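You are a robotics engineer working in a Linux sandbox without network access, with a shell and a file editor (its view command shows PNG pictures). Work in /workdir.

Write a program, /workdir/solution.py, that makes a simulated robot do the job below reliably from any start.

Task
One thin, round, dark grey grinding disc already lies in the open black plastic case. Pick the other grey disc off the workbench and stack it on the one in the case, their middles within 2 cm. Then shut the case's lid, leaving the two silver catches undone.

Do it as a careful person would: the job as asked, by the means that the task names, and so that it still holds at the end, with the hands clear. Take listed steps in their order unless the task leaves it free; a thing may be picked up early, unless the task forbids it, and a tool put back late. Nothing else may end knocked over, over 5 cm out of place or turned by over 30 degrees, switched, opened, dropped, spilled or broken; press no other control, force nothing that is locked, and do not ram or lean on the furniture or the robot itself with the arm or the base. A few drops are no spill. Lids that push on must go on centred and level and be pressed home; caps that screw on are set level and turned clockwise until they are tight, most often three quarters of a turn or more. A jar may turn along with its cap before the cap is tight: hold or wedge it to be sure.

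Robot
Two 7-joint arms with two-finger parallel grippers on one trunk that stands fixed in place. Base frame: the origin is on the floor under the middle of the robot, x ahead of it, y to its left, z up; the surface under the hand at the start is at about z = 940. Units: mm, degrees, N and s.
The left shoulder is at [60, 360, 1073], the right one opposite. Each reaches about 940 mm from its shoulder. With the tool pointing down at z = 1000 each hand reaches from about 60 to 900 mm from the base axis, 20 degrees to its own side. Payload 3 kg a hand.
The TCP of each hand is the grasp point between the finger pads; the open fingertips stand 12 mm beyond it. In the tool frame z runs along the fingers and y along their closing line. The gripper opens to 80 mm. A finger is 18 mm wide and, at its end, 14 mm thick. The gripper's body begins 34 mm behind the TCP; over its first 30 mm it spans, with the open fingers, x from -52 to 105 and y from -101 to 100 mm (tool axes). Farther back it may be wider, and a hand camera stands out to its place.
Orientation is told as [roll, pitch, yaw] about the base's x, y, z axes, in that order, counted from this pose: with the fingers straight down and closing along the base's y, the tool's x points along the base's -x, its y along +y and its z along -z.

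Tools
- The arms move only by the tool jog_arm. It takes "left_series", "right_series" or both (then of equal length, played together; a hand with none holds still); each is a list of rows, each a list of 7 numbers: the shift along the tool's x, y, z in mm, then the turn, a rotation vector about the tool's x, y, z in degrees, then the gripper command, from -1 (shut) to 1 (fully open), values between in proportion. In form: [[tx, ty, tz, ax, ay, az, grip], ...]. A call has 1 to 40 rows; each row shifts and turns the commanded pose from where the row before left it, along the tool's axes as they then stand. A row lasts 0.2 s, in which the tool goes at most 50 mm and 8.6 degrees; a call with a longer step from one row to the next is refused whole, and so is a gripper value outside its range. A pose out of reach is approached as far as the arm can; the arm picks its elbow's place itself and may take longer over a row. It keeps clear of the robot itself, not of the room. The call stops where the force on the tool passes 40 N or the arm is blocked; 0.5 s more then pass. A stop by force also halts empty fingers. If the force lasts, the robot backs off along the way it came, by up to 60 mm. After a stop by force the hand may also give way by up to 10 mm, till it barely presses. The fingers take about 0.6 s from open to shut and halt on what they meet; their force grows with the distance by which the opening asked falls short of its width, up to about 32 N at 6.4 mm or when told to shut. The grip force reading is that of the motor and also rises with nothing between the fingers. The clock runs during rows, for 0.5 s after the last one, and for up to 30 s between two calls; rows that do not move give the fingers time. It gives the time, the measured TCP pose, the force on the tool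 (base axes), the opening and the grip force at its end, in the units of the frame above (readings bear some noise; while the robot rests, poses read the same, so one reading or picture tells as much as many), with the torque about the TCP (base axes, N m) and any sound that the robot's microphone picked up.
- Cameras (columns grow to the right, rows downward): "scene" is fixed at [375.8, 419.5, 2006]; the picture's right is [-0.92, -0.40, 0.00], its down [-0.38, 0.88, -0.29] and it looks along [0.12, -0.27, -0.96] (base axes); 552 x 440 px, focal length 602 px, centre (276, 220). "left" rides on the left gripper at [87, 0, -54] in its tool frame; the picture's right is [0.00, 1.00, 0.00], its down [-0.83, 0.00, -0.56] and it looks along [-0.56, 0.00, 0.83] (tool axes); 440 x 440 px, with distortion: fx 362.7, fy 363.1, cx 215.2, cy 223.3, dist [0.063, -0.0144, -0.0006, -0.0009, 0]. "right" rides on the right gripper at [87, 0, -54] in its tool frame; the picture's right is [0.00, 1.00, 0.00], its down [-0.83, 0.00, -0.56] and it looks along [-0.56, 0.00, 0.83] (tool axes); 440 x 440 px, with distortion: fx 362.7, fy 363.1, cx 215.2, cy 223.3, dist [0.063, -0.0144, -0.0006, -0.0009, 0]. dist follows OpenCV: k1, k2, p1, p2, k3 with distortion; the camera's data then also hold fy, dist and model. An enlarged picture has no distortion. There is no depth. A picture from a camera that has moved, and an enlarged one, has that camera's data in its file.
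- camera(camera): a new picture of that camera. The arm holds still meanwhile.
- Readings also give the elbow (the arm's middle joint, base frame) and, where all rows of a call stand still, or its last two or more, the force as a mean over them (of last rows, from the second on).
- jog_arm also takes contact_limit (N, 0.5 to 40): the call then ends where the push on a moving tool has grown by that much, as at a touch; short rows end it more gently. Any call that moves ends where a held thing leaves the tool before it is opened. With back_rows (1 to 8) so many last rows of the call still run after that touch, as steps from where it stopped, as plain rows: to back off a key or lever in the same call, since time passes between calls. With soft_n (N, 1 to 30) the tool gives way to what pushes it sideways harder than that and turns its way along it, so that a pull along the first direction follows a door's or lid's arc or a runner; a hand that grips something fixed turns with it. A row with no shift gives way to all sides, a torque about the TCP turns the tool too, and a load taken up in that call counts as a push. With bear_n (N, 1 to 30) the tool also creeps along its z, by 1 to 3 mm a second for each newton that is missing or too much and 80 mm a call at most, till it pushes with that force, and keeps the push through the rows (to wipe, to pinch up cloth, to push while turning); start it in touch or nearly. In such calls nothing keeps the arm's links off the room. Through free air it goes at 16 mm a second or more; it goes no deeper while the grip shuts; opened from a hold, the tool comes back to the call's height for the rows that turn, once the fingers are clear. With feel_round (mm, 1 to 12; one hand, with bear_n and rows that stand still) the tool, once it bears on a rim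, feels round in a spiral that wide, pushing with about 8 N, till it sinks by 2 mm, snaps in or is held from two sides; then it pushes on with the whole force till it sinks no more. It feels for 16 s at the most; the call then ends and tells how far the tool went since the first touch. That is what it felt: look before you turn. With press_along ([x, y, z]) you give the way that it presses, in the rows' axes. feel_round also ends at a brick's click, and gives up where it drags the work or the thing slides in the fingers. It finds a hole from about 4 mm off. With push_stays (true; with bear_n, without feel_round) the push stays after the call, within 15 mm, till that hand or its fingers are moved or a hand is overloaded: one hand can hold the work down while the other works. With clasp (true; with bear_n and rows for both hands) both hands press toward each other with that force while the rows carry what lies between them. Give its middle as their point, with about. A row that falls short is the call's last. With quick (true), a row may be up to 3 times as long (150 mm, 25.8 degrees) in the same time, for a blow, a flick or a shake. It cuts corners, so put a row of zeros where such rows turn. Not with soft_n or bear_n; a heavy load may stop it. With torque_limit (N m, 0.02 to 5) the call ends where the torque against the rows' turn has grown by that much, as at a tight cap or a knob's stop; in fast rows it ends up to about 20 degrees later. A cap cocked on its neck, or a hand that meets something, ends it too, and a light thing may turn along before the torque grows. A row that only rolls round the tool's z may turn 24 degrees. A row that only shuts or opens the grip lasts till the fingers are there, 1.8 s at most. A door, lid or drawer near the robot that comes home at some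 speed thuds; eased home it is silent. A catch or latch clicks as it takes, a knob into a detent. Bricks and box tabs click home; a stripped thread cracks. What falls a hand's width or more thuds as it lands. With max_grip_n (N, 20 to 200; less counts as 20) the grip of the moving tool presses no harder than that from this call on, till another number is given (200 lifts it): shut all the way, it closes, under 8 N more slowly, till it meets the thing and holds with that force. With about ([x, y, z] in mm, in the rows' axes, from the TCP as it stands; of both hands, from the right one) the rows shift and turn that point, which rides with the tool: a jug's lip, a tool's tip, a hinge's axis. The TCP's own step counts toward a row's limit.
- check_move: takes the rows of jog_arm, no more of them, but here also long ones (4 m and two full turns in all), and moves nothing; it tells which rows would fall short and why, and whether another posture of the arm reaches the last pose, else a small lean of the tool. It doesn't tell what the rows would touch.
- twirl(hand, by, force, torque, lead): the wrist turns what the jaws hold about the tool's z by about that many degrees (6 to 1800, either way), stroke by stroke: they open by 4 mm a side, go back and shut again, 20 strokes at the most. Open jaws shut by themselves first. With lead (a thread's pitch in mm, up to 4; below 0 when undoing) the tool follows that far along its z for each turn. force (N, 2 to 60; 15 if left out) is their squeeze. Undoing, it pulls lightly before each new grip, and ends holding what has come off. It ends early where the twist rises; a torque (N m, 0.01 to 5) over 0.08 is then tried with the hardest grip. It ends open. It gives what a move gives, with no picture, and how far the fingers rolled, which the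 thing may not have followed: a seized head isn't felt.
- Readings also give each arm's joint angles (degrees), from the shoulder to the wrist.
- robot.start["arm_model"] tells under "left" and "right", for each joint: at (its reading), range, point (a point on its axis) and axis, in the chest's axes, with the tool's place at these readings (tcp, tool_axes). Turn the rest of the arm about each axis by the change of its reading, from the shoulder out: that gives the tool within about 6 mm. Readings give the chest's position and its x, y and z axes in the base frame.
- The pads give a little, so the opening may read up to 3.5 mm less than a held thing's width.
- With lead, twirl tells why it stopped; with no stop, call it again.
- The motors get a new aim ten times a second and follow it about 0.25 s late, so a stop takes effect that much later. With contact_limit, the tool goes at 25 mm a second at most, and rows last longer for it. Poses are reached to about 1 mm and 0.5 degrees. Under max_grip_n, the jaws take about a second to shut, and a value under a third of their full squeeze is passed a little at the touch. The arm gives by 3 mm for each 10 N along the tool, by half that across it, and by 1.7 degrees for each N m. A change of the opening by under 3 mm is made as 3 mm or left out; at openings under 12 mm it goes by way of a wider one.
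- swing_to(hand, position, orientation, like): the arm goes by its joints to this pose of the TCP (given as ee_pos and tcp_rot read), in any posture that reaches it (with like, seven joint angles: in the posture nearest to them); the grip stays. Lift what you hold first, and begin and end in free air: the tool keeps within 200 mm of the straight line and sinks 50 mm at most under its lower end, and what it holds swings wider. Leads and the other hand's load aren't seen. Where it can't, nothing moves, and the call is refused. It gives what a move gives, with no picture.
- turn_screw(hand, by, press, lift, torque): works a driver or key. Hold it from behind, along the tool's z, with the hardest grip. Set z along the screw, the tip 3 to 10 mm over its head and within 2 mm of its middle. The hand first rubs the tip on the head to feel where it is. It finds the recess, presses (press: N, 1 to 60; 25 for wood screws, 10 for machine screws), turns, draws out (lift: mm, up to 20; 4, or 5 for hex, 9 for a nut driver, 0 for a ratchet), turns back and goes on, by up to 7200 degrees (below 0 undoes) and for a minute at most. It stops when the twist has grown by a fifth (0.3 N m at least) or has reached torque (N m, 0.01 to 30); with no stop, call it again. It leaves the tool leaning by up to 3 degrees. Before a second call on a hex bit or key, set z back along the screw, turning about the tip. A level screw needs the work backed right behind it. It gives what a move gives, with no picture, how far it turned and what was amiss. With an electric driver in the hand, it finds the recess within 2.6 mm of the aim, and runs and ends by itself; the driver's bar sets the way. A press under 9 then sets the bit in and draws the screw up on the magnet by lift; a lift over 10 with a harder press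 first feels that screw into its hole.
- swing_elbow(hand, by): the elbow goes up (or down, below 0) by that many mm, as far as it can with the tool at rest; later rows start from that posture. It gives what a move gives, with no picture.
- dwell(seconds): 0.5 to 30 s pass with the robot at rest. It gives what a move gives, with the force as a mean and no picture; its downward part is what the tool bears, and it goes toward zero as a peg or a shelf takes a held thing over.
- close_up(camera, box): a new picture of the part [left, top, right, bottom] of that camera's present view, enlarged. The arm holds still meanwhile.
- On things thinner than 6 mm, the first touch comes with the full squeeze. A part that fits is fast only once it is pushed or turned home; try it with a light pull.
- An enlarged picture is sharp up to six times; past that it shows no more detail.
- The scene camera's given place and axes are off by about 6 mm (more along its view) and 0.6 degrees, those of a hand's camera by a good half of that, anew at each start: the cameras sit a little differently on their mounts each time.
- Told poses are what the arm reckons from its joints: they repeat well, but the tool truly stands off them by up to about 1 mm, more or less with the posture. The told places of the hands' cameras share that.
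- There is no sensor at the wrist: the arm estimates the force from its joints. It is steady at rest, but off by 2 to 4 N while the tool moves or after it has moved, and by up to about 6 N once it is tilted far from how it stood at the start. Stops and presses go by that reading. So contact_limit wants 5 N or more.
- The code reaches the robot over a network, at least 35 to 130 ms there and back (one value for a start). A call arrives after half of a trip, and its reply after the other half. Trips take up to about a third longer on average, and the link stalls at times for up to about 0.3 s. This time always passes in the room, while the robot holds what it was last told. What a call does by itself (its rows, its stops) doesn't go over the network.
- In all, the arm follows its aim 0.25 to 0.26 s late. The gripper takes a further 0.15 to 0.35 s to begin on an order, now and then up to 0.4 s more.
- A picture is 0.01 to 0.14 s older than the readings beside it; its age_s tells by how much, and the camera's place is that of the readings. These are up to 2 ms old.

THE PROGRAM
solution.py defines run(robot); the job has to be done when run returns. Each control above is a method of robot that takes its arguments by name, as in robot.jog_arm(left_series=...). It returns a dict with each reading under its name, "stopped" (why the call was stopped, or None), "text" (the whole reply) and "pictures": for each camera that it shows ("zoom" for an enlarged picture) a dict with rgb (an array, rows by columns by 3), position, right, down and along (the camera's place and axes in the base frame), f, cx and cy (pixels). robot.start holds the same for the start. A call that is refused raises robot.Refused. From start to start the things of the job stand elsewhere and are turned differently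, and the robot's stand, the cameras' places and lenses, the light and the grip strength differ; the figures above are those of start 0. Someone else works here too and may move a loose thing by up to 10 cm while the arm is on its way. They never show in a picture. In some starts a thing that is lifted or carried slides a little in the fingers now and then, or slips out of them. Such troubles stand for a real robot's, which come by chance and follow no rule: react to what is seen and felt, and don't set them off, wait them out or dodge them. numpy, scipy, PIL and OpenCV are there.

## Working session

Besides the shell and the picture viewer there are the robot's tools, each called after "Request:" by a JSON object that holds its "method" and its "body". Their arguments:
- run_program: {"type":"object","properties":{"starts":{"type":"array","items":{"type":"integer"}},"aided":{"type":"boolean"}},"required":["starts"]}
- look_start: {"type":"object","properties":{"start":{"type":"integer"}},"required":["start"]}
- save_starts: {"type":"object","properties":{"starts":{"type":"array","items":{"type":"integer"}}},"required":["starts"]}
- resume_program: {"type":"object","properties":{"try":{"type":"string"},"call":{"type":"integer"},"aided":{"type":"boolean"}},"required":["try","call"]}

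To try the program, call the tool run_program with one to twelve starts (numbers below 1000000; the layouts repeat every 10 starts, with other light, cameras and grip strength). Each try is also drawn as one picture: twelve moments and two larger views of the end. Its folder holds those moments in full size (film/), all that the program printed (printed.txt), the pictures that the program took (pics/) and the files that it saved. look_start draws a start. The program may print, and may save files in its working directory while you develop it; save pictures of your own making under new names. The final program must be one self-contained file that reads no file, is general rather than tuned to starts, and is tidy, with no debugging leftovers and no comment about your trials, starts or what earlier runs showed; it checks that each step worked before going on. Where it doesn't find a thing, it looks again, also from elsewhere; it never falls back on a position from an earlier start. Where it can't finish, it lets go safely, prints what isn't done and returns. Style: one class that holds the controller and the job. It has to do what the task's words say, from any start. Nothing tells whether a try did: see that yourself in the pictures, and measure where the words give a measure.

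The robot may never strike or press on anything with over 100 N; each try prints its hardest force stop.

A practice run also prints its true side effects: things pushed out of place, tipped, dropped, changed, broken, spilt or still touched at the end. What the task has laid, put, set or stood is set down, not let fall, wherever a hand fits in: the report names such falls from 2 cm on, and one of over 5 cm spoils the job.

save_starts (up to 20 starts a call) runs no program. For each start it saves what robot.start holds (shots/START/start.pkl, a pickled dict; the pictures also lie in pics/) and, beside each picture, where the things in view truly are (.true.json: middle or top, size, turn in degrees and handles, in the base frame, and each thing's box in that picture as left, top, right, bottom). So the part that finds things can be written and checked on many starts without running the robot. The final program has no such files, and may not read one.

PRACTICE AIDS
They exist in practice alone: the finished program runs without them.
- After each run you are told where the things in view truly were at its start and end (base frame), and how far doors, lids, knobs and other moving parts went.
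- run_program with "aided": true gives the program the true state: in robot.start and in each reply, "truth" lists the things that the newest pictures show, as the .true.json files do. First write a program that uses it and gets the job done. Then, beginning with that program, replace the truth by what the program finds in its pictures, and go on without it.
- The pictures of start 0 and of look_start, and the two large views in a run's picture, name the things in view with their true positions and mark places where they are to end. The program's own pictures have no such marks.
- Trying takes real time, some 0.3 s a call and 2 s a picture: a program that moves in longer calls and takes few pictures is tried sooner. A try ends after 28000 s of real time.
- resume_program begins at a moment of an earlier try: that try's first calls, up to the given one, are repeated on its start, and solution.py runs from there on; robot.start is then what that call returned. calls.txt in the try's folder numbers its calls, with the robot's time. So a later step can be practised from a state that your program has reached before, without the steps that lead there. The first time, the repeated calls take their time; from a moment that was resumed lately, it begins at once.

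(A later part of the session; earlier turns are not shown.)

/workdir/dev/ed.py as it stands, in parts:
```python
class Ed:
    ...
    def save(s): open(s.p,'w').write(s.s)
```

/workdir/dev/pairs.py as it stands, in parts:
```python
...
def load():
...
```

Request:
{"method": "run_program", "body": {"starts": [210,211,212,213,214,215,216,217,218,219]}}

```text
start 210: the program ran to its end; ended at 84 s after 50 calls; force stops 0; side effects: none; picture: runs/037_start210/film.png
truly, at the start (base frame, mm): grinding disc middle [660.0, 464.0, 942.0], turned 163.0 degrees; grinding disc middle [495.0, 95.0, 946.0], turned 180.0 degrees; bit case lid middle [599.0, 117.0, 1054.0], turned to 110.0 degrees (shut 0.0, open 110.0); right catch of the bit case middle [408.0, 48.0, 970.0], turned to 70.0 degrees (shut 0.0, open 70.0); left catch of the bit case middle [444.0, 248.0, 970.0], turned to 70.0 degrees (shut 0.0, open 70.0); brown paper middle [412.0, -80.0, 941.0], its own corners [[446.0, 23.0, 940.0], [361.0, 16.0, 940.0], [378.0, -183.0, 940.0], [463.0, -176.0, 940.0]], 100% lying open; bit case middle [500.0, 135.0, 967.0], turned -100.0 degrees; grinding point middle [504.0, 165.0, 951.0], turned -10.0 degrees; grinding point middle [509.0, 194.0, 951.0], turned -10.0 degrees; rag middle [571.0, -297.0, 954.0], its own corners [[580.0, -276.0, 941.0], [489.0, -247.0, 941.0], [577.0, -404.0, 941.0], [700.0, -310.0, 941.0]], 27% lying open
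truly, at the end (base frame, mm): grinding disc middle [495.0, 94.0, 951.0], turned 163.0 degrees; bit case lid middle [499.0, 135.0, 1009.0], turned to -0.0 degrees (shut 0.0, open 110.0); bit case middle [500.0, 135.0, 967.0], turned -100.0 degrees; right catch of the bit case middle [408.0, 48.0, 970.0], turned to 70.0 degrees (shut 0.0, open 70.0); left catch of the bit case middle [444.0, 248.0, 970.0], turned to 70.0 degrees (shut 0.0, open 70.0); brown paper middle [412.0, -80.0, 941.0], its own corners [[446.0, 23.0, 940.0], [361.0, 16.0, 940.0], [378.0, -183.0, 940.0], [463.0, -176.0, 940.0]], 100% lying open; rag middle [571.0, -297.0, 954.0], its own corners [[580.0, -276.0, 941.0], [489.0, -247.0, 941.0], [577.0, -404.0, 941.0], [700.0, -310.0, 941.0]], 27% lying open; squeeze bottle middle [675.0, -570.0, 1060.0], turned -180.0 degrees
truly, parts that move: bit case lid turns from 0 (shut) to 110 (open) degrees: 110 at the start, -0 to 110 on the way, -0 at the end; right catch of the bit case turns from 0 (shut) to 70 (open) degrees: 70 at the start, 70 to 70 on the way, 70 at the end; left catch of the bit case turns from 0 (shut) to 70 (open) degrees: 70 at the start, 70 to 70 on the way, 70 at the end; radio volume knob turns from 0 (shut) to 270 (open) degrees: 0 at the start, 0 to 0 on the way, 0 at the end; radio tuning knob turns from 0 (shut) to 270 (open) degrees: 0 at the start, 0 to 0 on the way, 0 at the end
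Done: the disc is stacked and the lid is shut.

start 211: the program ran to its end; ended at 84 s after 50 calls; force stops 0; side effects: none; picture: runs/037_start211/film.png
truly, at the start (base frame, mm): grinding disc middle [598.0, 312.0, 942.0], turned 115.0 degrees; grinding disc middle [445.0, 95.0, 946.0], turned 180.0 degrees; bit case lid middle [549.0, 117.0, 1054.0], turned to 110.0 degrees (shut 0.0, open 110.0); right catch of the bit case middle [358.0, 48.0, 970.0], turned to 70.0 degrees (shut 0.0, open 70.0); bit case middle [450.0, 135.0, 967.0], turned -100.0 degrees; brown paper middle [362.0, -80.0, 941.0], its own corners [[396.0, 23.0, 940.0], [311.0, 16.0, 940.0], [328.0, -183.0, 940.0], [413.0, -176.0, 940.0]], 100% lying open; grinding point middle [454.0, 165.0, 951.0], turned -10.0 degrees; grinding point middle [459.0, 194.0, 951.0], turned -10.0 degrees; left catch of the bit case middle [394.0, 248.0, 970.0], turned to 70.0 degrees (shut 0.0, open 70.0); rag middle [521.0, -297.0, 954.0], its own corners [[530.0, -276.0, 941.0], [438.0, -247.0, 941.0], [527.0, -405.0, 941.0], [650.0, -310.0, 941.0]], 27% lying open
truly, at the end (base frame, mm): grinding disc middle [448.0, 95.0, 951.0], turned -170.0 degrees; bit case lid middle [449.0, 135.0, 1009.0], turned to -0.0 degrees (shut 0.0, open 110.0); bit case middle [450.0, 135.0, 967.0], turned -100.0 degrees; left catch of the bit case middle [394.0, 248.0, 970.0], turned to 70.0 degrees (shut 0.0, open 70.0); right catch of the bit case middle [358.0, 48.0, 970.0], turned to 70.0 degrees (shut 0.0, open 70.0); rag middle [521.0, -297.0, 954.0], its own corners [[530.0, -276.0, 941.0], [438.0, -247.0, 941.0], [527.0, -405.0, 941.0], [650.0, -310.0, 941.0]], 27% lying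 open; brown paper middle [362.0, -80.0, 941.0], its own corners [[396.0, 23.0, 940.0], [311.0, 16.0, 940.0], [328.0, -183.0, 940.0], [413.0, -176.0, 940.0]], 100% lying open; squeeze bottle middle [625.0, -570.0, 1060.0], turned 180.0 degrees
truly, parts that move: bit case lid turns from 0 (shut) to 110 (open) degrees: 110 at the start, -0 to 110 on the way, -0 at the end; right catch of the bit case turns from 0 (shut) to 70 (open) degrees: 70 at the start, 70 to 70 on the way, 70 at the end; left catch of the bit case turns from 0 (shut) to 70 (open) degrees: 70 at the start, 70 to 70 on the way, 70 at the end; radio volume knob turns from 0 (shut) to 270 (open) degrees: 0 at the start, 0 to 0 on the way, 0 at the end; radio tuning knob turns from 0 (shut) to 270 (open) degrees: 0 at the start, 0 to 0 on the way, 0 at the end
Done: the disc is stacked and the lid is shut.

start 212: the program ran to its end; ended at 85 s after 53 calls; force stops 0; side effects: none; picture: runs/037_start212/film.png
truly, at the start (base frame, mm): grinding disc middle [750.0, 594.0, 942.0], turned -104.0 degrees; grinding disc middle [545.0, 145.0, 946.0], turned 180.0 degrees; bit case lid middle [649.0, 167.0, 1054.0], turned to 110.0 degrees (shut 0.0, open 110.0); right catch of the bit case middle [458.0, 98.0, 970.0], turned to 70.0 degrees (shut 0.0, open 70.0); brown paper middle [462.0, -30.0, 941.0], its own corners [[496.0, 73.0, 940.0], [411.0, 66.0, 940.0], [428.0, -133.0, 940.0], [513.0, -126.0, 940.0]], 100% lying open; left catch of the bit case middle [494.0, 298.0, 970.0], turned to 70.0 degrees (shut 0.0, open 70.0); bit case middle [550.0, 185.0, 967.0], turned -100.0 degrees
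truly, at the end (base frame, mm): grinding disc middle [543.0, 146.0, 951.0], turned -105.0 degrees; bit case lid middle [549.0, 185.0, 1009.0], turned to -0.0 degrees (shut 0.0, open 110.0); bit case middle [550.0, 185.0, 967.0], turned -100.0 degrees; right catch of the bit case middle [458.0, 98.0, 970.0], turned to 70.0 degrees (shut 0.0, open 70.0); left catch of the bit case middle [494.0, 298.0, 970.0], turned to 70.0 degrees (shut 0.0, open 70.0); brown paper middle [462.0, -30.0, 941.0], its own corners [[496.0, 73.0, 940.0], [411.0, 66.0, 940.0], [428.0, -133.0, 940.0], [513.0, -126.0, 940.0]], 100% lying open; rag middle [621.0, -247.0, 954.0], its own corners [[630.0, -226.0, 941.0], [539.0, -197.0, 941.0], [627.0, -354.0, 941.0], [750.0, -260.0, 941.0]], 27% lying open
truly, parts that move: bit case lid turns from 0 (shut) to 110 (open) degrees: 110 at the start, -0 to 110 on the way, -0 at the end; right catch of the bit case turns from 0 (shut) to 70 (open) degrees: 70 at the start, 70 to 70 on the way, 70 at the end; left catch of the bit case turns from 0 (shut) to 70 (open) degrees: 70 at the start, 70 to 70 on the way, 70 at the end; radio volume knob turns from 0 (shut) to 270 (open) degrees: 0 at the start, 0 to 0 on the way, 0 at the end; radio tuning knob turns from 0 (shut) to 270 (open) degrees: 0 at the start, 0 to 0 on the way, 0 at the end
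Done: the disc is stacked and the lid is shut.

start 213: the program ran to its end; ended at 83 s after 51 calls; force stops 0; side effects: none; picture: runs/037_start213/film.png
truly, at the start (base frame, mm): grinding disc middle [588.0, 352.0, 942.0], turned -19.0 degrees; grinding disc middle [495.0, 45.0, 946.0], turned 180.0 degrees; bit case lid middle [599.0, 67.0, 1054.0], turned to 110.0 degrees (shut 0.0, open 110.0); right catch of the bit case middle [408.0, -2.0, 970.0], turned to 70.0 degrees (shut 0.0, open 70.0); brown paper middle [412.0, -130.0, 941.0], its own corners [[446.0, -27.0, 940.0], [361.0, -34.0, 940.0], [378.0, -233.0, 940.0], [463.0, -226.0, 940.0]], 100% lying open; bit case middle [500.0, 85.0, 967.0], turned -100.0 degrees; grinding point middle [504.0, 115.0, 951.0], turned -10.0 degrees; rag middle [571.0, -347.0, 954.0], its own corners [[580.0, -326.0, 941.0], [489.0, -297.0, 941.0], [577.0, -454.0, 941.0], [700.0, -360.0, 941.0]], 27% lying open; grinding point middle [509.0, 144.0, 951.0], turned -10.0 degrees; left catch of the bit case middle [444.0, 198.0, 970.0], turned to 70.0 degrees (shut 0.0, open 70.0)
truly, at the end (base frame, mm): grinding disc middle [496.0, 46.0, 951.0], turned -19.0 degrees; bit case lid middle [499.0, 85.0, 1009.0], turned to -0.0 degrees (shut 0.0, open 110.0); bit case middle [500.0, 85.0, 967.0], turned -100.0 degrees; right catch of the bit case middle [408.0, -2.0, 970.0], turned to 70.0 degrees (shut 0.0, open 70.0); left catch of the bit case middle [444.0, 198.0, 970.0], turned to 70.0 degrees (shut 0.0, open 70.0); rag middle [571.0, -347.0, 954.0], its own corners [[580.0, -326.0, 941.0], [489.0, -297.0, 941.0], [577.0, -454.0, 941.0], [700.0, -360.0, 941.0]], 27% lying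 open; brown paper middle [412.0, -130.0, 941.0], its own corners [[446.0, -27.0, 940.0], [361.0, -34.0, 940.0], [378.0, -233.0, 940.0], [463.0, -226.0, 940.0]], 100% lying open; squeeze bottle middle [675.0, -620.0, 1060.0], turned -180.0 degrees
truly, parts that move: bit case lid turns from 0 (shut) to 110 (open) degrees: 110 at the start, -0 to 110 on the way, -0 at the end; right catch of the bit case turns from 0 (shut) to 70 (open) degrees: 70 at the start, 70 to 70 on the way, 70 at the end; left catch of the bit case turns from 0 (shut) to 70 (open) degrees: 70 at the start, 70 to 70 on the way, 70 at the end; radio volume knob turns from 0 (shut) to 270 (open) degrees: 0 at the start, 0 to 0 on the way, 0 at the end; radio tuning knob turns from 0 (shut) to 270 (open) degrees: 0 at the start, 0 to 0 on the way, 0 at the end
Done: the disc is stacked and the lid is shut.

start 214: the program ran to its end; ended at 75 s after 46 calls; force stops 0; side effects: none; picture: runs/037_start214/film.png
truly, at the start (base frame, mm): grinding disc middle [521.0, 316.0, 942.0], turned 79.0 degrees; grinding disc middle [445.0, 95.0, 946.0], turned 180.0 degrees; bit case lid middle [549.0, 117.0, 1054.0], turned to 110.0 degrees (shut 0.0, open 110.0); right catch of the bit case middle [358.0, 48.0, 970.0], turned to 70.0 degrees (shut 0.0, open 70.0); left catch of the bit case middle [394.0, 248.0, 970.0], turned to 70.0 degrees (shut 0.0, open 70.0); brown paper middle [362.0, -80.0, 941.0], its own corners [[396.0, 23.0, 940.0], [311.0, 16.0, 940.0], [328.0, -183.0, 940.0], [413.0, -176.0, 940.0]], 100% lying open; bit case middle [450.0, 135.0, 967.0], turned -100.0 degrees; grinding point middle [454.0, 165.0, 951.0], turned -10.0 degrees; grinding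 point middle [459.0, 194.0, 951.0], turned -10.0 degrees
truly, at the end (base frame, mm): grinding disc middle [448.0, 93.0, 951.0], turned 159.0 degrees; bit case lid middle [449.0, 135.0, 1009.0], turned to -0.0 degrees (shut 0.0, open 110.0); bit case middle [450.0, 135.0, 967.0], turned -100.0 degrees; right catch of the bit case middle [358.0, 48.0, 970.0], turned to 70.0 degrees (shut 0.0, open 70.0); left catch of the bit case middle [394.0, 248.0, 970.0], turned to 70.0 degrees (shut 0.0, open 70.0); brown paper middle [362.0, -80.0, 941.0], its own corners [[396.0, 23.0, 940.0], [311.0, 16.0, 940.0], [328.0, -183.0, 940.0], [413.0, -176.0, 940.0]], 100% lying open; rag middle [521.0, -297.0, 954.0], its own corners [[530.0, -276.0, 941.0], [438.0, -247.0, 941.0], [527.0, -405.0, 941.0], [650.0, -310.0, 941.0]], 27% lying open
truly, parts that move: bit case lid turns from 0 (shut) to 110 (open) degrees: 110 at the start, -0 to 110 on the way, -0 at the end; right catch of the bit case turns from 0 (shut) to 70 (open) degrees: 70 at the start, 70 to 70 on the way, 70 at the end; left catch of the bit case turns from 0 (shut) to 70 (open) degrees: 70 at the start, 70 to 70 on the way, 70 at the end; radio volume knob turns from 0 (shut) to 270 (open) degrees: 0 at the start, 0 to 0 on the way, 0 at the end; radio tuning knob turns from 0 (shut) to 270 (open) degrees: 0 at the start, 0 to 0 on the way, 0 at the end
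Done: the disc is stacked and the lid is shut.

start 215: the program ran to its end; ended at 88 s after 53 calls; force stops 0; side effects: none; picture: runs/037_start215/film.png
truly, at the start (base frame, mm): grinding disc middle [713.0, 404.0, 942.0], turned 140.0 degrees; grinding disc middle [445.0, 145.0, 946.0], turned 180.0 degrees; bit case lid middle [550.0, 167.0, 1054.0], turned to 110.0 degrees (shut 0.0, open 110.0); left catch of the bit case middle [394.0, 298.0, 970.0], turned to 70.0 degrees (shut 0.0, open 70.0); right catch of the bit case middle [358.0, 98.0, 970.0], turned to 70.0 degrees (shut 0.0, open 70.0); brown paper middle [362.0, -30.0, 941.0], its own corners [[396.0, 73.0, 940.0], [311.0, 66.0, 940.0], [328.0, -133.0, 940.0], [413.0, -126.0, 940.0]], 100% lying open; grinding point middle [459.0, 244.0, 951.0], turned -10.0 degrees; grinding point middle [454.0, 215.0, 951.0], turned -10.0 degrees; bit case middle [450.0, 185.0, 967.0], turned -100.0 degrees
truly, at the end (base frame, mm): grinding disc middle [445.0, 144.0, 951.0], turned 141.0 degrees; bit case lid middle [449.0, 185.0, 1009.0], turned to -0.0 degrees (shut 0.0, open 110.0); bit case middle [450.0, 185.0, 967.0], turned -100.0 degrees; right catch of the bit case middle [358.0, 98.0, 970.0], turned to 70.0 degrees (shut 0.0, open 70.0); left catch of the bit case middle [394.0, 298.0, 970.0], turned to 70.0 degrees (shut 0.0, open 70.0); brown paper middle [362.0, -30.0, 941.0], its own corners [[396.0, 73.0, 940.0], [311.0, 66.0, 940.0], [328.0, -133.0, 940.0], [413.0, -126.0, 940.0]], 100% lying open; rag middle [521.0, -247.0, 954.0], its own corners [[530.0, -226.0, 941.0], [438.0, -197.0, 941.0], [527.0, -355.0, 941.0], [650.0, -260.0, 941.0]], 27%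 lying open; squeeze bottle middle [625.0, -520.0, 1060.0], turned 180.0 degrees
truly, parts that move: bit case lid turns from 0 (shut) to 110 (open) degrees: 110 at the start, -0 to 110 on the way, -0 at the end; left catch of the bit case turns from 0 (shut) to 70 (open) degrees: 70 at the start, 70 to 70 on the way, 70 at the end; right catch of the bit case turns from 0 (shut) to 70 (open) degrees: 70 at the start, 70 to 70 on the way, 70 at the end; radio volume knob turns from 0 (shut) to 270 (open) degrees: 0 at the start, 0 to 0 on the way, 0 at the end; radio tuning knob turns from 0 (shut) to 270 (open) degrees: 0 at the start, 0 to 0 on the way, 0 at the end
Done: the disc is stacked and the lid is shut.

start 216: the program ran to its end; ended at 83 s after 48 calls; force stops 0; side effects: none; picture: runs/037_start216/film.png
truly, at the start (base frame, mm): grinding disc middle [528.0, 480.0, 942.0], turned -103.0 degrees; grinding disc middle [495.0, 95.0, 946.0], turned 180.0 degrees; bit case lid middle [599.0, 117.0, 1054.0], turned to 110.0 degrees (shut 0.0, open 110.0); left catch of the bit case middle [444.0, 248.0, 970.0], turned to 70.0 degrees (shut 0.0, open 70.0); right catch of the bit case middle [408.0, 48.0, 970.0], turned to 70.0 degrees (shut 0.0, open 70.0); bit case middle [500.0, 135.0, 967.0], turned -100.0 degrees; grinding point middle [509.0, 194.0, 951.0], turned -10.0 degrees; brown paper middle [412.0, -80.0, 941.0], its own corners [[446.0, 23.0, 940.0], [361.0, 16.0, 940.0], [378.0, -183.0, 940.0], [463.0, -176.0, 940.0]], 100% lying open; grinding point middle [504.0, 165.0, 951.0], turned -10.0 degrees
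truly, at the end (base frame, mm): grinding disc middle [496.0, 95.0, 951.0], turned -102.0 degrees; bit case lid middle [499.0, 135.0, 1009.0], turned to -0.0 degrees (shut 0.0, open 110.0); bit case middle [500.0, 135.0, 967.0], turned -100.0 degrees; right catch of the bit case middle [408.0, 48.0, 970.0], turned to 70.0 degrees (shut 0.0, open 70.0); left catch of the bit case middle [444.0, 248.0, 970.0], turned to 70.0 degrees (shut 0.0, open 70.0); brown paper middle [412.0, -80.0, 941.0], its own corners [[446.0, 23.0, 940.0], [361.0, 16.0, 940.0], [378.0, -183.0, 940.0], [463.0, -176.0, 940.0]], 100% lying open; rag middle [571.0, -297.0, 954.0], its own corners [[580.0, -276.0, 941.0], [488.0, -247.0, 941.0], [577.0, -405.0, 941.0], [700.0, -310.0, 941.0]], 27% lying open; squeeze bottle middle [675.0, -570.0, 1060.0], turned 180.0 degrees
truly, parts that move: bit case lid turns from 0 (shut) to 110 (open) degrees: 110 at the start, -0 to 110 on the way, -0 at the end; left catch of the bit case turns from 0 (shut) to 70 (open) degrees: 70 at the start, 70 to 70 on the way, 70 at the end; right catch of the bit case turns from 0 (shut) to 70 (open) degrees: 70 at the start, 70 to 70 on the way, 70 at the end; radio volume knob turns from 0 (shut) to 270 (open) degrees: 0 at the start, 0 to 0 on the way, 0 at the end; radio tuning knob turns from 0 (shut) to 270 (open) degrees: 0 at the start, 0 to 0 on the way, 0 at the end
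Done: the disc is stacked and the lid is shut.

start 217: the program ran to its end; ended at 146 s after 88 calls; force stops 2, the hardest at 40 N; side effects: none; picture: runs/037_start217/film.png
truly, at the start (base frame, mm): grinding disc middle [803.0, 317.0, 942.0], turned 131.0 degrees; grinding disc middle [545.0, 95.0, 946.0], turned 180.0 degrees; bit case lid middle [649.0, 117.0, 1054.0], turned to 110.0 degrees (shut 0.0, open 110.0); right catch of the bit case middle [458.0, 48.0, 970.0], turned to 70.0 degrees (shut 0.0, open 70.0); brown paper middle [462.0, -80.0, 941.0], its own corners [[496.0, 23.0, 940.0], [411.0, 16.0, 940.0], [428.0, -183.0, 940.0], [513.0, -176.0, 940.0]], 100% lying open; left catch of the bit case middle [494.0, 248.0, 970.0], turned to 70.0 degrees (shut 0.0, open 70.0); bit case middle [550.0, 135.0, 967.0], turned -100.0 degrees; grinding point middle [554.0, 165.0, 951.0], turned -10.0 degrees; grinding point middle [559.0, 194.0, 951.0], turned -10.0 degrees; rag middle [621.0, -297.0, 954.0], its own corners [[630.0, -276.0, 941.0], [539.0, -247.0, 941.0], [627.0, -404.0, 941.0], [750.0, -310.0, 941.0]], 27% lying open
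truly, at the end (base frame, mm): grinding disc middle [545.0, 95.0, 951.0], turned 126.0 degrees; bit case lid middle [549.0, 135.0, 1009.0], turned to -0.0 degrees (shut 0.0, open 110.0); bit case middle [550.0, 135.0, 967.0], turned -100.0 degrees; left catch of the bit case middle [494.0, 248.0, 970.0], turned to 70.0 degrees (shut 0.0, open 70.0); right catch of the bit case middle [458.0, 48.0, 970.0], turned to 70.0 degrees (shut 0.0, open 70.0); brown paper middle [462.0, -80.0, 941.0], its own corners [[496.0, 23.0, 940.0], [411.0, 16.0, 940.0], [428.0, -183.0, 940.0], [513.0, -176.0, 940.0]], 100% lying open; rag middle [621.0, -297.0, 954.0], its own corners [[630.0, -276.0, 941.0], [539.0, -247.0, 941.0], [627.0, -404.0, 941.0], [750.0, -310.0, 941.0]], 27% lying open; squeeze bottle middle [725.0, -570.0, 1060.0], turned -180.0 degrees
truly, parts that move: bit case lid turns from 0 (shut) to 110 (open) degrees: 110 at the start, -0 to 110 on the way, -0 at the end; right catch of the bit case turns from 0 (shut) to 70 (open) degrees: 70 at the start, 70 to 70 on the way, 70 at the end; left catch of the bit case turns from 0 (shut) to 70 (open) degrees: 70 at the start, 70 to 70 on the way, 70 at the end; radio volume knob turns from 0 (shut) to 270 (open) degrees: 0 at the start, 0 to 0 on the way, 0 at the end; radio tuning knob turns from 0 (shut) to 270 (open) degrees: 0 at the start, 0 to 0 on the way, 0 at the end
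Done: the disc is stacked and the lid is shut.

start 218: the program ran to its end; ended at 82 s after 49 calls; force stops 0; side effects: none; picture: runs/037_start218/film.png
truly, at the start (base frame, mm): grinding disc middle [705.0, 423.0, 942.0], turned -5.0 degrees; grinding disc middle [445.0, 95.0, 946.0], turned 180.0 degrees; bit case lid middle [549.0, 117.0, 1054.0], turned to 110.0 degrees (shut 0.0, open 110.0); left catch of the bit case middle [394.0, 248.0, 970.0], turned to 70.0 degrees (shut 0.0, open 70.0); right catch of the bit case middle [358.0, 48.0, 970.0], turned to 70.0 degrees (shut 0.0, open 70.0); bit case middle [450.0, 135.0, 967.0], turned -100.0 degrees; grinding point middle [454.0, 165.0, 951.0], turned -10.0 degrees; brown paper middle [362.0, -80.0, 941.0], its own corners [[396.0, 23.0, 940.0], [311.0, 16.0, 940.0], [328.0, -183.0, 940.0], [413.0, -176.0, 940.0]], 100% lying open; grinding point middle [459.0, 194.0, 951.0], turned -10.0 degrees
truly, at the end (base frame, mm): grinding disc middle [445.0, 95.0, 951.0], turned -5.0 degrees; bit case lid middle [449.0, 135.0, 1009.0], turned to -0.0 degrees (shut 0.0, open 110.0); bit case middle [450.0, 135.0, 967.0], turned -100.0 degrees; right catch of the bit case middle [358.0, 48.0, 970.0], turned to 70.0 degrees (shut 0.0, open 70.0); left catch of the bit case middle [394.0, 248.0, 970.0], turned to 70.0 degrees (shut 0.0, open 70.0); brown paper middle [362.0, -80.0, 941.0], its own corners [[396.0, 23.0, 940.0], [311.0, 16.0, 940.0], [328.0, -183.0, 940.0], [413.0, -176.0, 940.0]], 100% lying open; rag middle [521.0, -297.0, 954.0], its own corners [[530.0, -276.0, 941.0], [438.0, -247.0, 941.0], [527.0, -405.0, 941.0], [650.0, -310.0, 941.0]], 27% lying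 open; squeeze bottle middle [625.0, -570.0, 1060.0], turned 180.0 degrees
truly, parts that move: bit case lid turns from 0 (shut) to 110 (open) degrees: 110 at the start, -0 to 110 on the way, -0 at the end; left catch of the bit case turns from 0 (shut) to 70 (open) degrees: 70 at the start, 70 to 70 on the way, 70 at the end; right catch of the bit case turns from 0 (shut) to 70 (open) degrees: 70 at the start, 70 to 70 on the way, 70 at the end; radio volume knob turns from 0 (shut) to 270 (open) degrees: 0 at the start, 0 to 0 on the way, 0 at the end; radio tuning knob turns from 0 (shut) to 270 (open) degrees: 0 at the start, 0 to 0 on the way, 0 at the end
Done: the disc is stacked and the lid is shut.

start 219: the program ran to its end; ended at 85 s after 56 calls; force stops 0; side effects: none; picture: runs/037_start219/film.png
truly, at the start (base frame, mm): grinding disc middle [489.0, 652.0, 942.0], turned -89.0 degrees; grinding disc middle [445.0, 145.0, 946.0], turned 180.0 degrees; bit case lid middle [550.0, 167.0, 1054.0], turned to 110.0 degrees (shut 0.0, open 110.0); right catch of the bit case middle [358.0, 98.0, 970.0], turned to 70.0 degrees (shut 0.0, open 70.0); bit case middle [450.0, 185.0, 967.0], turned -100.0 degrees; grinding point middle [454.0, 215.0, 951.0], turned -10.0 degrees; brown paper middle [362.0, -30.0, 941.0], its own corners [[396.0, 73.0, 940.0], [311.0, 66.0, 940.0], [328.0, -133.0, 940.0], [413.0, -126.0, 940.0]], 100% lying open; grinding point middle [459.0, 244.0, 951.0], turned -10.0 degrees; left catch of the bit case middle [394.0, 298.0, 970.0], turned to 70.0 degrees (shut 0.0, open 70.0)
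truly, at the end (base frame, mm): grinding disc middle [447.0, 144.0, 951.0], turned -91.0 degrees; bit case lid middle [449.0, 185.0, 1009.0], turned to -0.0 degrees (shut 0.0, open 110.0); bit case middle [450.0, 185.0, 967.0], turned -100.0 degrees; right catch of the bit case middle [358.0, 98.0, 970.0], turned to 70.0 degrees (shut 0.0, open 70.0); left catch of the bit case middle [394.0, 298.0, 970.0], turned to 70.0 degrees (shut 0.0, open 70.0); brown paper middle [362.0, -30.0, 941.0], its own corners [[396.0, 73.0, 940.0], [311.0, 66.0, 940.0], [328.0, -133.0, 940.0], [413.0, -126.0, 940.0]], 100% lying open; rag middle [521.0, -247.0, 954.0], its own corners [[530.0, -226.0, 941.0], [438.0, -197.0, 941.0], [527.0, -355.0, 941.0], [650.0, -260.0, 941.0]], 27% lying open; squeeze bottle middle [625.0, -520.0, 1060.0], turned 180.0 degrees
truly, parts that move: bit case lid turns from 0 (shut) to 110 (open) degrees: 110 at the start, -0 to 110 on the way, -0 at the end; right catch of the bit case turns from 0 (shut) to 70 (open) degrees: 70 at the start, 70 to 70 on the way, 70 at the end; left catch of the bit case turns from 0 (shut) to 70 (open) degrees: 70 at the start, 70 to 70 on the way, 70 at the end; radio volume knob turns from 0 (shut) to 270 (open) degrees: 0 at the start, 0 to 0 on the way, 0 at the end; radio tuning knob turns from 0 (shut) to 270 (open) degrees: 0 at the start, 0 to 0 on the way, 0 at the end
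Done: the disc is stacked and the lid is shut.
```

```bash
cd /workdir && cut -c1-230 runs/037_start217/calls.txt; ls runs/037_start217 runs/037_start217/pics
```

```text
1 1.8 s jog_arm
2 1.8 s camera
3 3.7 s camera
4 4.2 s close_up
5 6.2 s jog_arm
6 7.5 s jog_arm
7 7.6 s camera
8 9.8 s jog_arm
9 9.8 s camera
10 12.1 s jog_arm
11 12.1 s camera
12 16.1 s swing_to
13 18.1 s jog_arm
14 19.9 s swing_to
15 21.8 s swing_to
16 23.5 s jog_arm
17 23.6 s camera
18 24.4 s jog_arm
19 24.5 s camera
20 26.6 s jog_arm
21 26.7 s camera
22 28.1 s jog_arm
23 28.2 s camera
24 29.5 s jog_arm
25 32.8 s jog_arm
26 34.6 s jog_arm
27 34.6 s camera
28 36.0 s jog_arm
29 36.1 s camera
30 37.8 s jog_arm
31 40.6 s jog_arm
32 44.0 s jog_arm
33 46.3 s jog_arm
34 47.6 s jog_arm
35 49.5 s jog_arm
36 49.6 s camera
37 50.8 s jog_arm
38 53.7 s jog_arm
39 54.4 s jog_arm
40 54.5 s camera
41 59.2 s jog_arm
42 61.7 s jog_arm
43 61.8 s camera
44 62.8 s jog_arm
45 62.9 s camera
46 65.0 s jog_arm
47 67.7 s jog_arm
48 71.4 s jog_arm
49 74.8 s jog_arm
50 76.1 s jog_arm
51 78.0 s jog_arm
52 78.1 s camera
53 79.5 s jog_arm
54 82.4 s jog_arm
55 82.5 s camera
56 87.4 s swing_to
57 90.2 s jog_arm
58 92.0 s swing_to
59 93.7 s jog_arm
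60 93.8 s camera
61 95.8 s jog_arm
62 95.9 s camera
63 97.5 s jog_arm
64 100.8 s jog_arm
65 102.7 s jog_arm
66 102.7 s camera
67 107.1 s jog_arm
68 109.5 s jog_arm
69 110.3 s jog_arm
70 111.4 s jog_arm
71 112.8 s jog_arm
72 114.1 s jog_arm
73 115.2 s jog_arm
74 115.3 s camera
75 116.6 s jog_arm
76 116.7 s camera
77 119.5 s jog_arm
78 119.5 s camera
79 122.9 s jog_arm
80 124.7 s jog_arm
81 126.6 s jog_arm
82 135.5 s jog_arm
83 137.5 s jog_arm
84 141.8 s jog_arm
85 143.7 s jog_arm
86 145.2 s jog_arm
87 146.0 s jog_arm
88 146.0 s camera
runs/037_start217:
calls.txt
film
film.png
pics
printed.txt
solution.py

runs/037_start217/pics:
000_left.json
000_left.png
000_right.json
000_right.png
000_scene.json
000_scene.png
002_scene.json
002_scene.png
003_scene.json
003_scene.png
004_zoom.json
004_zoom.png
007_left.json
007_left.png
010_left.json
010_left.png
012_left.json
012_left.png
020_left.json
020_left.png
022_left.json
022_left.png
024_left.json
024_left.png
027_left.json
027_left.png
032_left.json
032_left.png
034_left.json
034_left.png
043_left.json
043_left.png
048_left.json
048_left.png
052_left.json
052_left.png
054_left.json
054_left.png
064_left.json
064_left.png
067_left.json
067_left.png
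074_left.json
074_left.png
076_left.json
076_left.png
081_left.json
081_left.png
091_left.json
091_left.png
093_left.json
093_left.png
096_left.json
096_left.png
109_left.json
109_left.png
```

View /workdir/runs/037_start217/film.png

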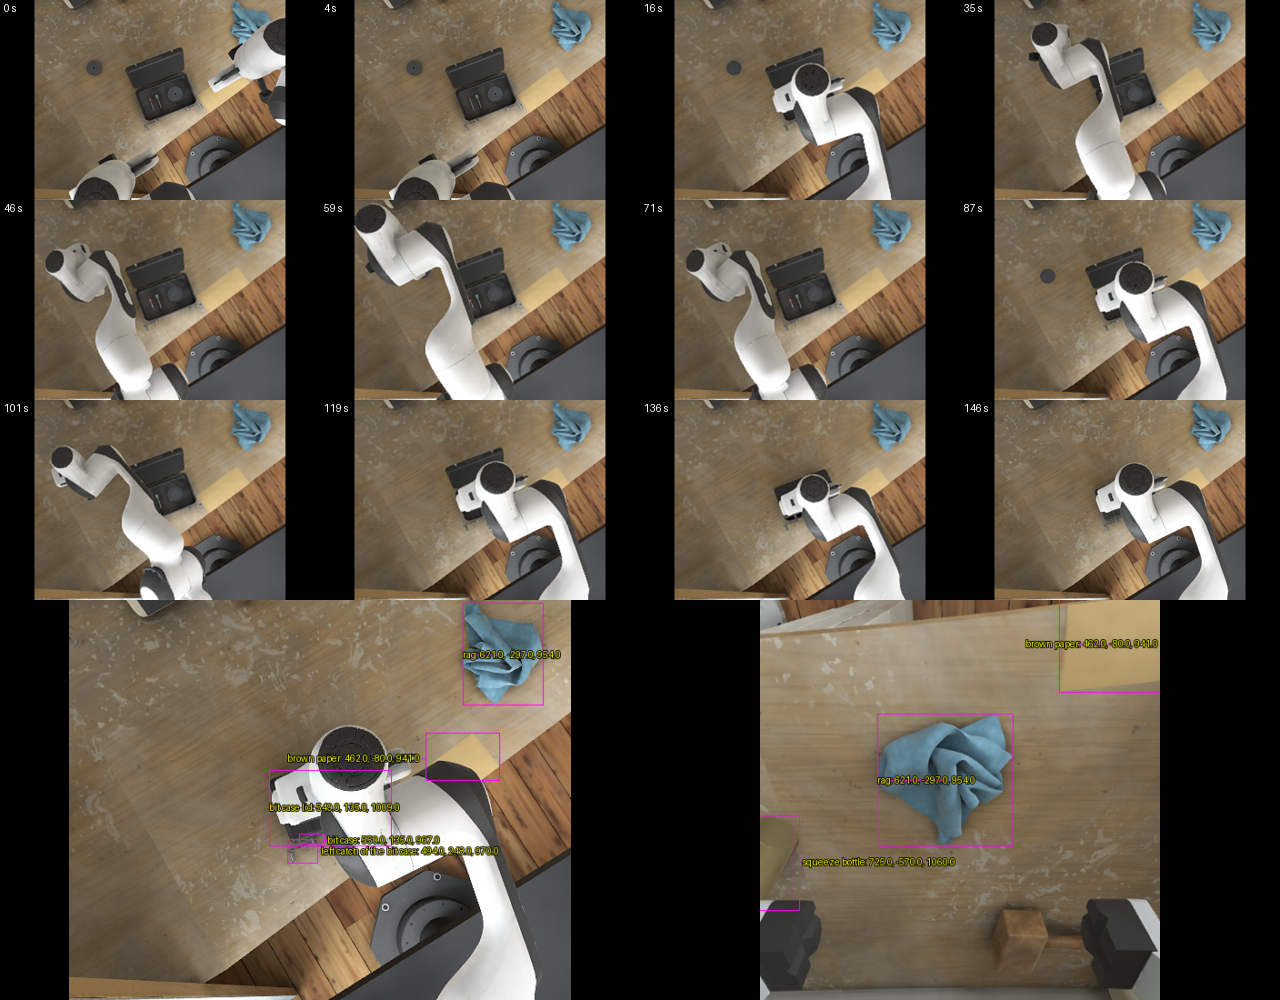

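```bash
cd /workdir && cat dev/log.py && cat dev/job.py dev/log.py > solution.py
```

```text
class Logged(DiscJob):
    drop = None
    put = None
    low = None
    flip = False
    ndrops = 1
    most = 260
    shots = []
    known = {}
    def call(self, control, **a):
        self.n = getattr(self, 'n', 0) + 1
        if self.n > self.most: raise SystemExit('too many calls')
        rep = super().call(control, **a)
        tr = rep.get('truth')
        if tr:
            for t in tr:
                if t['name'] == 'bit case': self.true_case = np.array([*t['centre'][:2], t['yaw'] + 90.])
        for k, p in (rep.get('pictures') or {}).items():
            self.shots.append(dict(cam=k, pic=p, truth=tr, hand=self.hand, axes=self.axes, err=self.mount_error.copy(), case=None if self.case is None else self.case.copy(), lower=self.lower_disc))
        s = (rep.get('stopped') or '')
        if s and 'changed' not in s:
            print('  t', rep['clock'], 'at', self.to_case(self.xy).round(), round(self.height, 1), s.split(':', 1)[-1][:40])
        return rep
    def state(self):
        o = []
        for t in self.now.get('truth') or []:
            if t['name'].startswith('grinding disc') or t['name'].startswith('grinding') and (t['tilt'] > 10 or abs(t['yaw'] + 10) > 10):
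                x, y = self.to_case(t['centre'][:2]).round().astype(int)
                o.append('%s(%d,%d,%d t%d%s)' % (t['name'][9], x, y, t['centre'][2] - 940, t['tilt'], ' y%d' % (t['yaw'] + 10) if 'point' in t['name'] else ''))
        return ' '.join(sorted(o))
    def calibrate(self):
        ok = super().calibrate()
        print('calib', ok, self.mount_error.round(1), 'case', self.case.round(1), 'lower', None if self.lower_disc is None else self.lower_disc.round(1))
        if ok and self.put is not None:
            ps = []
            for y in (-45, 45):
                self.travel(self.from_case([0, y]), self.INSPECT, self.case[2]); ps.append(self.view(self.picture(), 'case'))
            print('single', self.fit(ps, lambda v: [self.disc_face(*v)], [*self.lower_disc, 9], 4)[0].round(1))
        return ok
    def inspect_case(self, sd):
        f = super().inspect_case(sd)
        if f is not None and self.flip and self.puts > len(self.low or []): self.upside_down = True
        print('insp', None if f is None else np.r_[self.to_case(f[:2]), f[2:]].round(1), 'low', self.to_case(self.lower_disc).round(1), 'UPSIDE' if self.upside_down else '', self.state())
        return f
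    def grip_on_bench(self, disc):
        d = super().grip_on_bench(disc)
        print('bench', self.to_case(disc).round(), '->', None if d is None else self.to_case(d).round(), 'HELD %s yaw %d' % (self.in_hand.round(1), self.yaw) if self.holding else '')
        return d
    def pass_disc(self):
        self.flip = False; super().pass_disc()
    def case_in(self, p):
        r = super().case_in(p)
        if r is None: print('no case')
        return r
    def measure_case(self):
        r = super().measure_case()
        if r not in (0, 100, 110): print('LID', r)
        return r
    def grip_in_case(self, face):
        super().grip_in_case(face); print('incase', self.holding, round(self.height, 1), self.now[self.hand + '_gripper_width'])
    def change_hands(self):
        if self.hand == 'right' and self.holding: print('  hand', self.hand, self.now['clock'], self.to_case(self.xy).round(), round(self.height), self.now[self.hand + '_gripper_width'], self.joints.round())
        super().change_hands()
    def search_bench(self):
        print('search', self.state()); return super().search_bench()
    def move(self, *legs):
        try: super().move(*legs)
        except RuntimeError:
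            print('SHORT goal', self.to_case(legs[-1][0][:2]).round(), round(legs[-1][0][2] - 940), 'at', self.to_case(self.xy).round(), round(self.height), np.round(self.now[self.hand + '_tcp_rot']), self.joints.round(), self.now['text'][:300].replace('\n', ' ')); raise
    def set_opening(self, o):
        if o == 80 and self.height < 60 and not self.put: print('  open at', round(self.height, 1), self.now[self.hand + '_gripper_width'], self.in_hand.round(1))
        super().set_opening(o)
    def drag(self, *a, **k):
        super().drag(*a, **k); print('drag', self.to_case(a[0]).round(), np.round(a[2] @ self.turn(self.case[2])))
    def touch_down(self, *a, **k):
        r = super().touch_down(*a, **k)
        if r and k.get('force') == 7: print('  touch', round(self.height, 1), 'aim', round(a[0], 1))
        return r
    def set_on_lower_disc(self):
        self.puts = getattr(self, 'puts', 0) + 1
        if self.put and self.puts <= len(self.put):
            x, y, turn, push = self.put[self.puts - 1]
            xy = self.from_case([x, y]); yaw = self.case[2] + turn
            self.move(self.leg(self.xy, 30))
            if not self.try_move(self.leg(xy, 30, yaw), self.leg(xy, 16, yaw, 8)):
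                self.touch_down(8)
            self.set_opening(80); self.rise(self.HOVER)
            d = self.disc_below()
            if d is not None and np.any(push):
                p = self.from_case(push) - self.case[:2]; n = p / np.linalg.norm(p)
                self.drag(d - 12 * n, 5, p, **(dict(pitch=-15) if turn else dict(pitch=-10, roll=-12)))
            print('PUT', self.state()); return False
        if self.low and self.puts <= len(self.low):
            import random
            xy = self.from_case([random.uniform(*self.low[self.puts - 1][2:]), random.uniform(*self.low[self.puts - 1][:2])]); h = self.case[2]
            if self.over_case(self.xy): legs = [self.leg(self.xy, 45, h, 15)]
            else: legs = [self.leg(self.xy, self.CARRY), *(self.leg(p[:2], self.CARRY, p[2]) for p in self.way_round_lid(np.array([*xy, h])))]
            self.try_move(*legs, self.leg(xy, random.choice([45, 70]), h, 20))
            self.set_opening(68); self.rise(self.HOVER); self.set_opening(80); print('LOW', self.to_case(xy).round()); return False
        if self.drop and not self.over_case(self.xy):
            import random
            self.drops = getattr(self, 'drops', 0) + 1
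            u = random.uniform(*self.drop); h = self.case[2]
            way = self.way_round_lid(np.array([*self.from_case([2, -40]), h]))
            if self.drops <= self.ndrops:
                rows = []; jog = self.jog
                self.jog = lambda r, **k: rows.extend(r)
                self.try_move(self.leg(self.xy, self.CARRY), *(self.leg(p[:2], self.CARRY, p[2]) for p in way[:-1]), self.leg(self.from_case([2, u + 98]), self.CARRY, h), self.leg(self.from_case([2, u + 98 - 48.5 * min(4, int((u + 140) / 48.5))]), self.CARRY, h))
                self.jog = jog; n = min(4, int((u + 140) / 48.5))
                self.call('jog_arm', **{self.hand + '_series': [[*map(float, r), -1 if i < len(rows) - n else 1] for i, r in enumerate(rows)]})
                self.openings[self.hand] = 80; self.rise(self.HOVER); self.set_opening(68); self.set_opening(80)
                self.picture(); print('DROP', round(u), self.state()); return False
        return super().set_on_lower_disc()
    def run(self):
        import pickle
        try: super().run()
        finally: pickle.dump(self.shots, open('shots.pkl', 'wb'))


def run(robot):
    Logged(robot).run()
```

Request:
{"method": "run_program", "body": {"starts": [217], "aided": true}}

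```text
start 217: the program ran to its end; ended at 82 s after 48 calls; force stops 0; side effects: none; picture: runs/038_start217/film.png
truly, at the start (base frame, mm): grinding disc middle [803.0, 317.0, 942.0], turned 131.0 degrees; grinding disc middle [545.0, 95.0, 946.0], turned 180.0 degrees; bit case lid middle [649.0, 117.0, 1054.0], turned to 110.0 degrees (shut 0.0, open 110.0); right catch of the bit case middle [458.0, 48.0, 970.0], turned to 70.0 degrees (shut 0.0, open 70.0); brown paper middle [462.0, -80.0, 941.0], its own corners [[496.0, 23.0, 940.0], [411.0, 16.0, 940.0], [428.0, -183.0, 940.0], [513.0, -176.0, 940.0]], 100% lying open; left catch of the bit case middle [494.0, 248.0, 970.0], turned to 70.0 degrees (shut 0.0, open 70.0); bit case middle [550.0, 135.0, 967.0], turned -100.0 degrees; grinding point middle [554.0, 165.0, 951.0], turned -10.0 degrees; grinding point middle [559.0, 194.0, 951.0], turned -10.0 degrees; rag middle [621.0, -297.0, 954.0], its own corners [[630.0, -276.0, 941.0], [539.0, -247.0, 941.0], [627.0, -404.0, 941.0], [750.0, -310.0, 941.0]], 27% lying open
truly, at the end (base frame, mm): grinding disc middle [546.0, 94.0, 951.0], turned 128.0 degrees; bit case lid middle [549.0, 135.0, 1009.0], turned to -0.0 degrees (shut 0.0, open 110.0); bit case middle [550.0, 135.0, 967.0], turned -100.0 degrees; left catch of the bit case middle [494.0, 248.0, 970.0], turned to 70.0 degrees (shut 0.0, open 70.0); right catch of the bit case middle [458.0, 48.0, 970.0], turned to 70.0 degrees (shut 0.0, open 70.0); brown paper middle [462.0, -80.0, 941.0], its own corners [[496.0, 23.0, 940.0], [411.0, 16.0, 940.0], [428.0, -183.0, 940.0], [513.0, -176.0, 940.0]], 100% lying open; rag middle [621.0, -297.0, 954.0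], its own corners [[630.0, -276.0, 941.0], [539.0, -247.0, 941.0], [627.0, -404.0, 941.0], [750.0, -310.0, 941.0]], 27% lying open; squeeze bottle middle [725.0, -570.0, 1060.0], turned -180.0 degrees
truly, parts that move: bit case lid turns from 0 (shut) to 110 (open) degrees: 110 at the start, -0 to 110 on the way, -0 at the end; right catch of the bit case turns from 0 (shut) to 70 (open) degrees: 70 at the start, 70 to 70 on the way, 70 at the end; left catch of the bit case turns from 0 (shut) to 70 (open) degrees: 70 at the start, 70 to 70 on the way, 70 at the end; radio volume knob turns from 0 (shut) to 270 (open) degrees: 0 at the start, 0 to 0 on the way, 0 at the end; radio tuning knob turns from 0 (shut) to 270 (open) degrees: 0 at the start, 0 to 0 on the way, 0 at the end
calib True [ 3.7 -2.6 -5.1] case [548.8 136.3  -9.9] lower [545.4  96. ]
bench [221. 230.] -> [220. 222.] 
bench [220. 222.] -> [219. 225.] HELD [-0.2  1.5] yaw -10
insp [  4.4 -41.1  13.2   0.    0. ] low [  3.6 -40.3]  d(3,-41,6 t0) d(4,-42,11 t0)
Done: the disc is stacked and the lid is shut.
```

```bash
cd /workdir && python - <<'E'
import json,glob
for f in sorted(glob.glob('runs/037_start217/pics/*left.json')):
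    d=json.load(open(f)); print(f[-13:], [round(v) for v in d['position']], [round(v,2) for v in d['along']])
E
ls runs/037_start217/film; cat > solution.py <<'E'
def run(robot):
    print(robot.start['text'][:900])
E
python - <<'E'
from PIL import Image
import glob
fs=['022','024','027','032','034','043','048','052','054','064']
im=Image.new('RGB',(5*330,2*330))
for i,f in enumerate(fs):
    im.paste(Image.open(f'/workdir/runs/037_start217/pics/{f}_left.png').resize((330,330)),(i%5*330,i//5*330))
im.save('/workdir/v.png')
E
```

```text
000_left.json [330, 359, 1377] [0.56, -0.0, -0.83]
007_left.json [449, 167, 1162] [0.55, -0.11, -0.83]
010_left.json [434, 52, 1162] [0.36, 0.43, -0.83]
012_left.json [448, 166, 1242] [0.56, -0.11, -0.82]
020_left.json [721, 342, 1107] [0.55, -0.09, -0.83]
022_left.json [718, 335, 1106] [0.55, -0.09, -0.83]
024_left.json [718, 335, 1031] [0.56, -0.1, -0.83]
027_left.json [718, 334, 1107] [0.56, -0.1, -0.83]
032_left.json [810, 336, 1107] [-0.29, -0.49, -0.82]
034_left.json [786, 373, 1107] [-0.09, -0.56, -0.83]
043_left.json [794, 410, 1083] [-0.13, -0.74, -0.66]
048_left.json [444, 158, 1242] [0.55, -0.1, -0.83]
052_left.json [767, 384, 1107] [0.05, -0.56, -0.83]
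054_left.json [791, 381, 1107] [-0.1, -0.55, -0.83]
064_left.json [806, 473, 1082] [-0.14, -0.74, -0.65]
067_left.json [445, 156, 1244] [0.55, -0.1, -0.83]
074_left.json [701, 373, 1107] [0.55, -0.1, -0.83]
076_left.json [703, 374, 1030] [0.56, -0.11, -0.82]
081_left.json [702, 374, 1005] [0.55, -0.1, -0.83]
091_left.json [472, 113, 1162] [0.55, -0.1, -0.83]
093_left.json [484, 190, 1162] [0.55, -0.1, -0.83]
096_left.json [445, 156, 1243] [0.55, -0.1, -0.83]
109_left.json [444, 157, 1242] [0.55, -0.11, -0.83]
00_0s.png
01_4s.png
02_16s.png
03_35s.png
04_46s.png
05_59s.png
06_71s.png
07_87s.png
08_101s.png
09_119s.png
10_136s.png
11_146s.png
```

Request:
{"method": "resume_program", "body": {"try": "037_start217", "call": 33, "aided": true}}

```text
start 217: the program ran to its end; ended at 46 s after 0 calls; force stops 1, the hardest at 40 N; side effects: none; picture: runs/039_start217/film.png
truly, at the start (base frame, mm): grinding disc middle [803.0, 317.0, 942.0], turned 131.0 degrees; grinding disc middle [545.0, 95.0, 946.0], turned 180.0 degrees; bit case lid middle [649.0, 117.0, 1054.0], turned to 110.0 degrees (shut 0.0, open 110.0); right catch of the bit case middle [458.0, 48.0, 970.0], turned to 70.0 degrees (shut 0.0, open 70.0); brown paper middle [462.0, -80.0, 941.0], its own corners [[496.0, 23.0, 940.0], [411.0, 16.0, 940.0], [428.0, -183.0, 940.0], [513.0, -176.0, 940.0]], 100% lying open; left catch of the bit case middle [494.0, 248.0, 970.0], turned to 70.0 degrees (shut 0.0, open 70.0); bit case middle [550.0, 135.0, 967.0], turned -100.0 degrees; grinding point middle [554.0, 165.0, 951.0], turned -10.0 degrees; grinding point middle [559.0, 194.0, 951.0], turned -10.0 degrees; rag middle [621.0, -297.0, 954.0], its own corners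 [[630.0, -276.0, 941.0], [539.0, -247.0, 941.0], [627.0, -404.0, 941.0], [750.0, -310.0, 941.0]], 27% lying open
truly, at the end (base frame, mm): grinding disc middle [774.0, 294.0, 943.0], turned 129.0 degrees; grinding disc middle [545.0, 95.0, 946.0], turned 180.0 degrees; bit case lid middle [649.0, 117.0, 1054.0], turned to 110.0 degrees (shut 0.0, open 110.0); grinding point middle [559.0, 194.0, 951.0], turned -10.0 degrees; grinding point middle [554.0, 165.0, 951.0], turned -10.0 degrees; bit case middle [550.0, 135.0, 967.0], turned -100.0 degrees; left catch of the bit case middle [494.0, 248.0, 970.0], turned to 70.0 degrees (shut 0.0, open 70.0); radio volume knob middle [1041.0, 98.0, 996.0], turned to 0.0 degrees (shut 0.0, open 270.0); tall glass middle [1101.0, 432.0, 1015.0], turned 180.0 degrees; rag middle [621.0, -297.0, 954.0], its own corners [[630.0, -276.0, 941.0], [539.0, -247.0, 941.0], [627.0, -404.0, 941.0], [750.0, -310.0, 941.0]], 27% lying open; radio middle [1092.0, 150.0, 1036.0], turned -90.0 degrees; tape measure middle [960.0, 630.0, 973.0], turned -140.0 degrees; spring clamp middle [818.0, 678.0, 952.0], turned -120.0 degrees; radio tuning knob middle [1041.0, 51.0, 996.0], turned to 0.0 degrees (shut 0.0, open 270.0); brown paper middle [462.0, -80.0, 941.0], its own corners [[496.0, 23.0, 940.0], [411.0, 16.0, 940.0], [428.0, -183.0, 940.0], [513.0, -176.0, 940.0]], 100% lying open; right catch of the bit case middle [458.0, 48.0, 970.0], turned to 70.0 degrees (shut 0.0, open 70.0)
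truly, parts that move: bit case lid turns from 0 (shut) to 110 (open) degrees: 110 at the start, 110 to 110 on the way, 110 at the end; right catch of the bit case turns from 0 (shut) to 70 (open) degrees: 70 at the start, 70 to 70 on the way, 70 at the end; left catch of the bit case turns from 0 (shut) to 70 (open) degrees: 70 at the start, 70 to 70 on the way, 70 at the end; radio volume knob turns from 0 (shut) to 270 (open) degrees: 0 at the start, 0 to 0 on the way, 0 at the end; radio tuning knob turns from 0 (shut) to 270 (open) degrees: 0 at the start, 0 to 0 on the way, 0 at the end
clock: 46.3
left_ee_pos: [777.1, 312.4, 959.2]
left_tcp_rot: [0.1, -14.6, -99.8]
left_ft_force: [-0.1, 0.5, -0.5]
left_wrist_torque: [0.06, -0.18, -0.07]
left_gripper_width: 0.3
left_gripper_force: 0.0
left_joint angles: [9.0, 38.8, -11.6, 79.0, 23.6, 67.2, -110.1]
left_elbow: [320.0, 336.1, 1269.0]
right_ee_pos: [482.8, -300.1, 1283.8]
right_tcp_rot: [0.0, 0.0, 0.5]
right_ft_force: [0.1, -1.5, 0.4]
right_wrist_torque: [0.25, -0.15, 0.01]
right_gripper_width: 80.0
right_gripper_force: 0.0
right_joint angles: [18.9, -22.4, -8.3, 110.4, -3.2, 91.8, 10.6]
right_elbow: [20.9, -386.0, 1396.1]
left joints allow a turn about the tool's z of: [110.0, -240.0]
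chest position: [-0.3, 0.1, 1072.9]
chest axes: [[1.0, 0.0, 0.0001], [0.0, 1.0, 0.0], [-0.0001, 0.0, 1.0]]
stops so far: 1, the hardest at 40 N
stopped in row 9 (left hand): the force on the tool passed its limit at 40 N (the readings are fr
```

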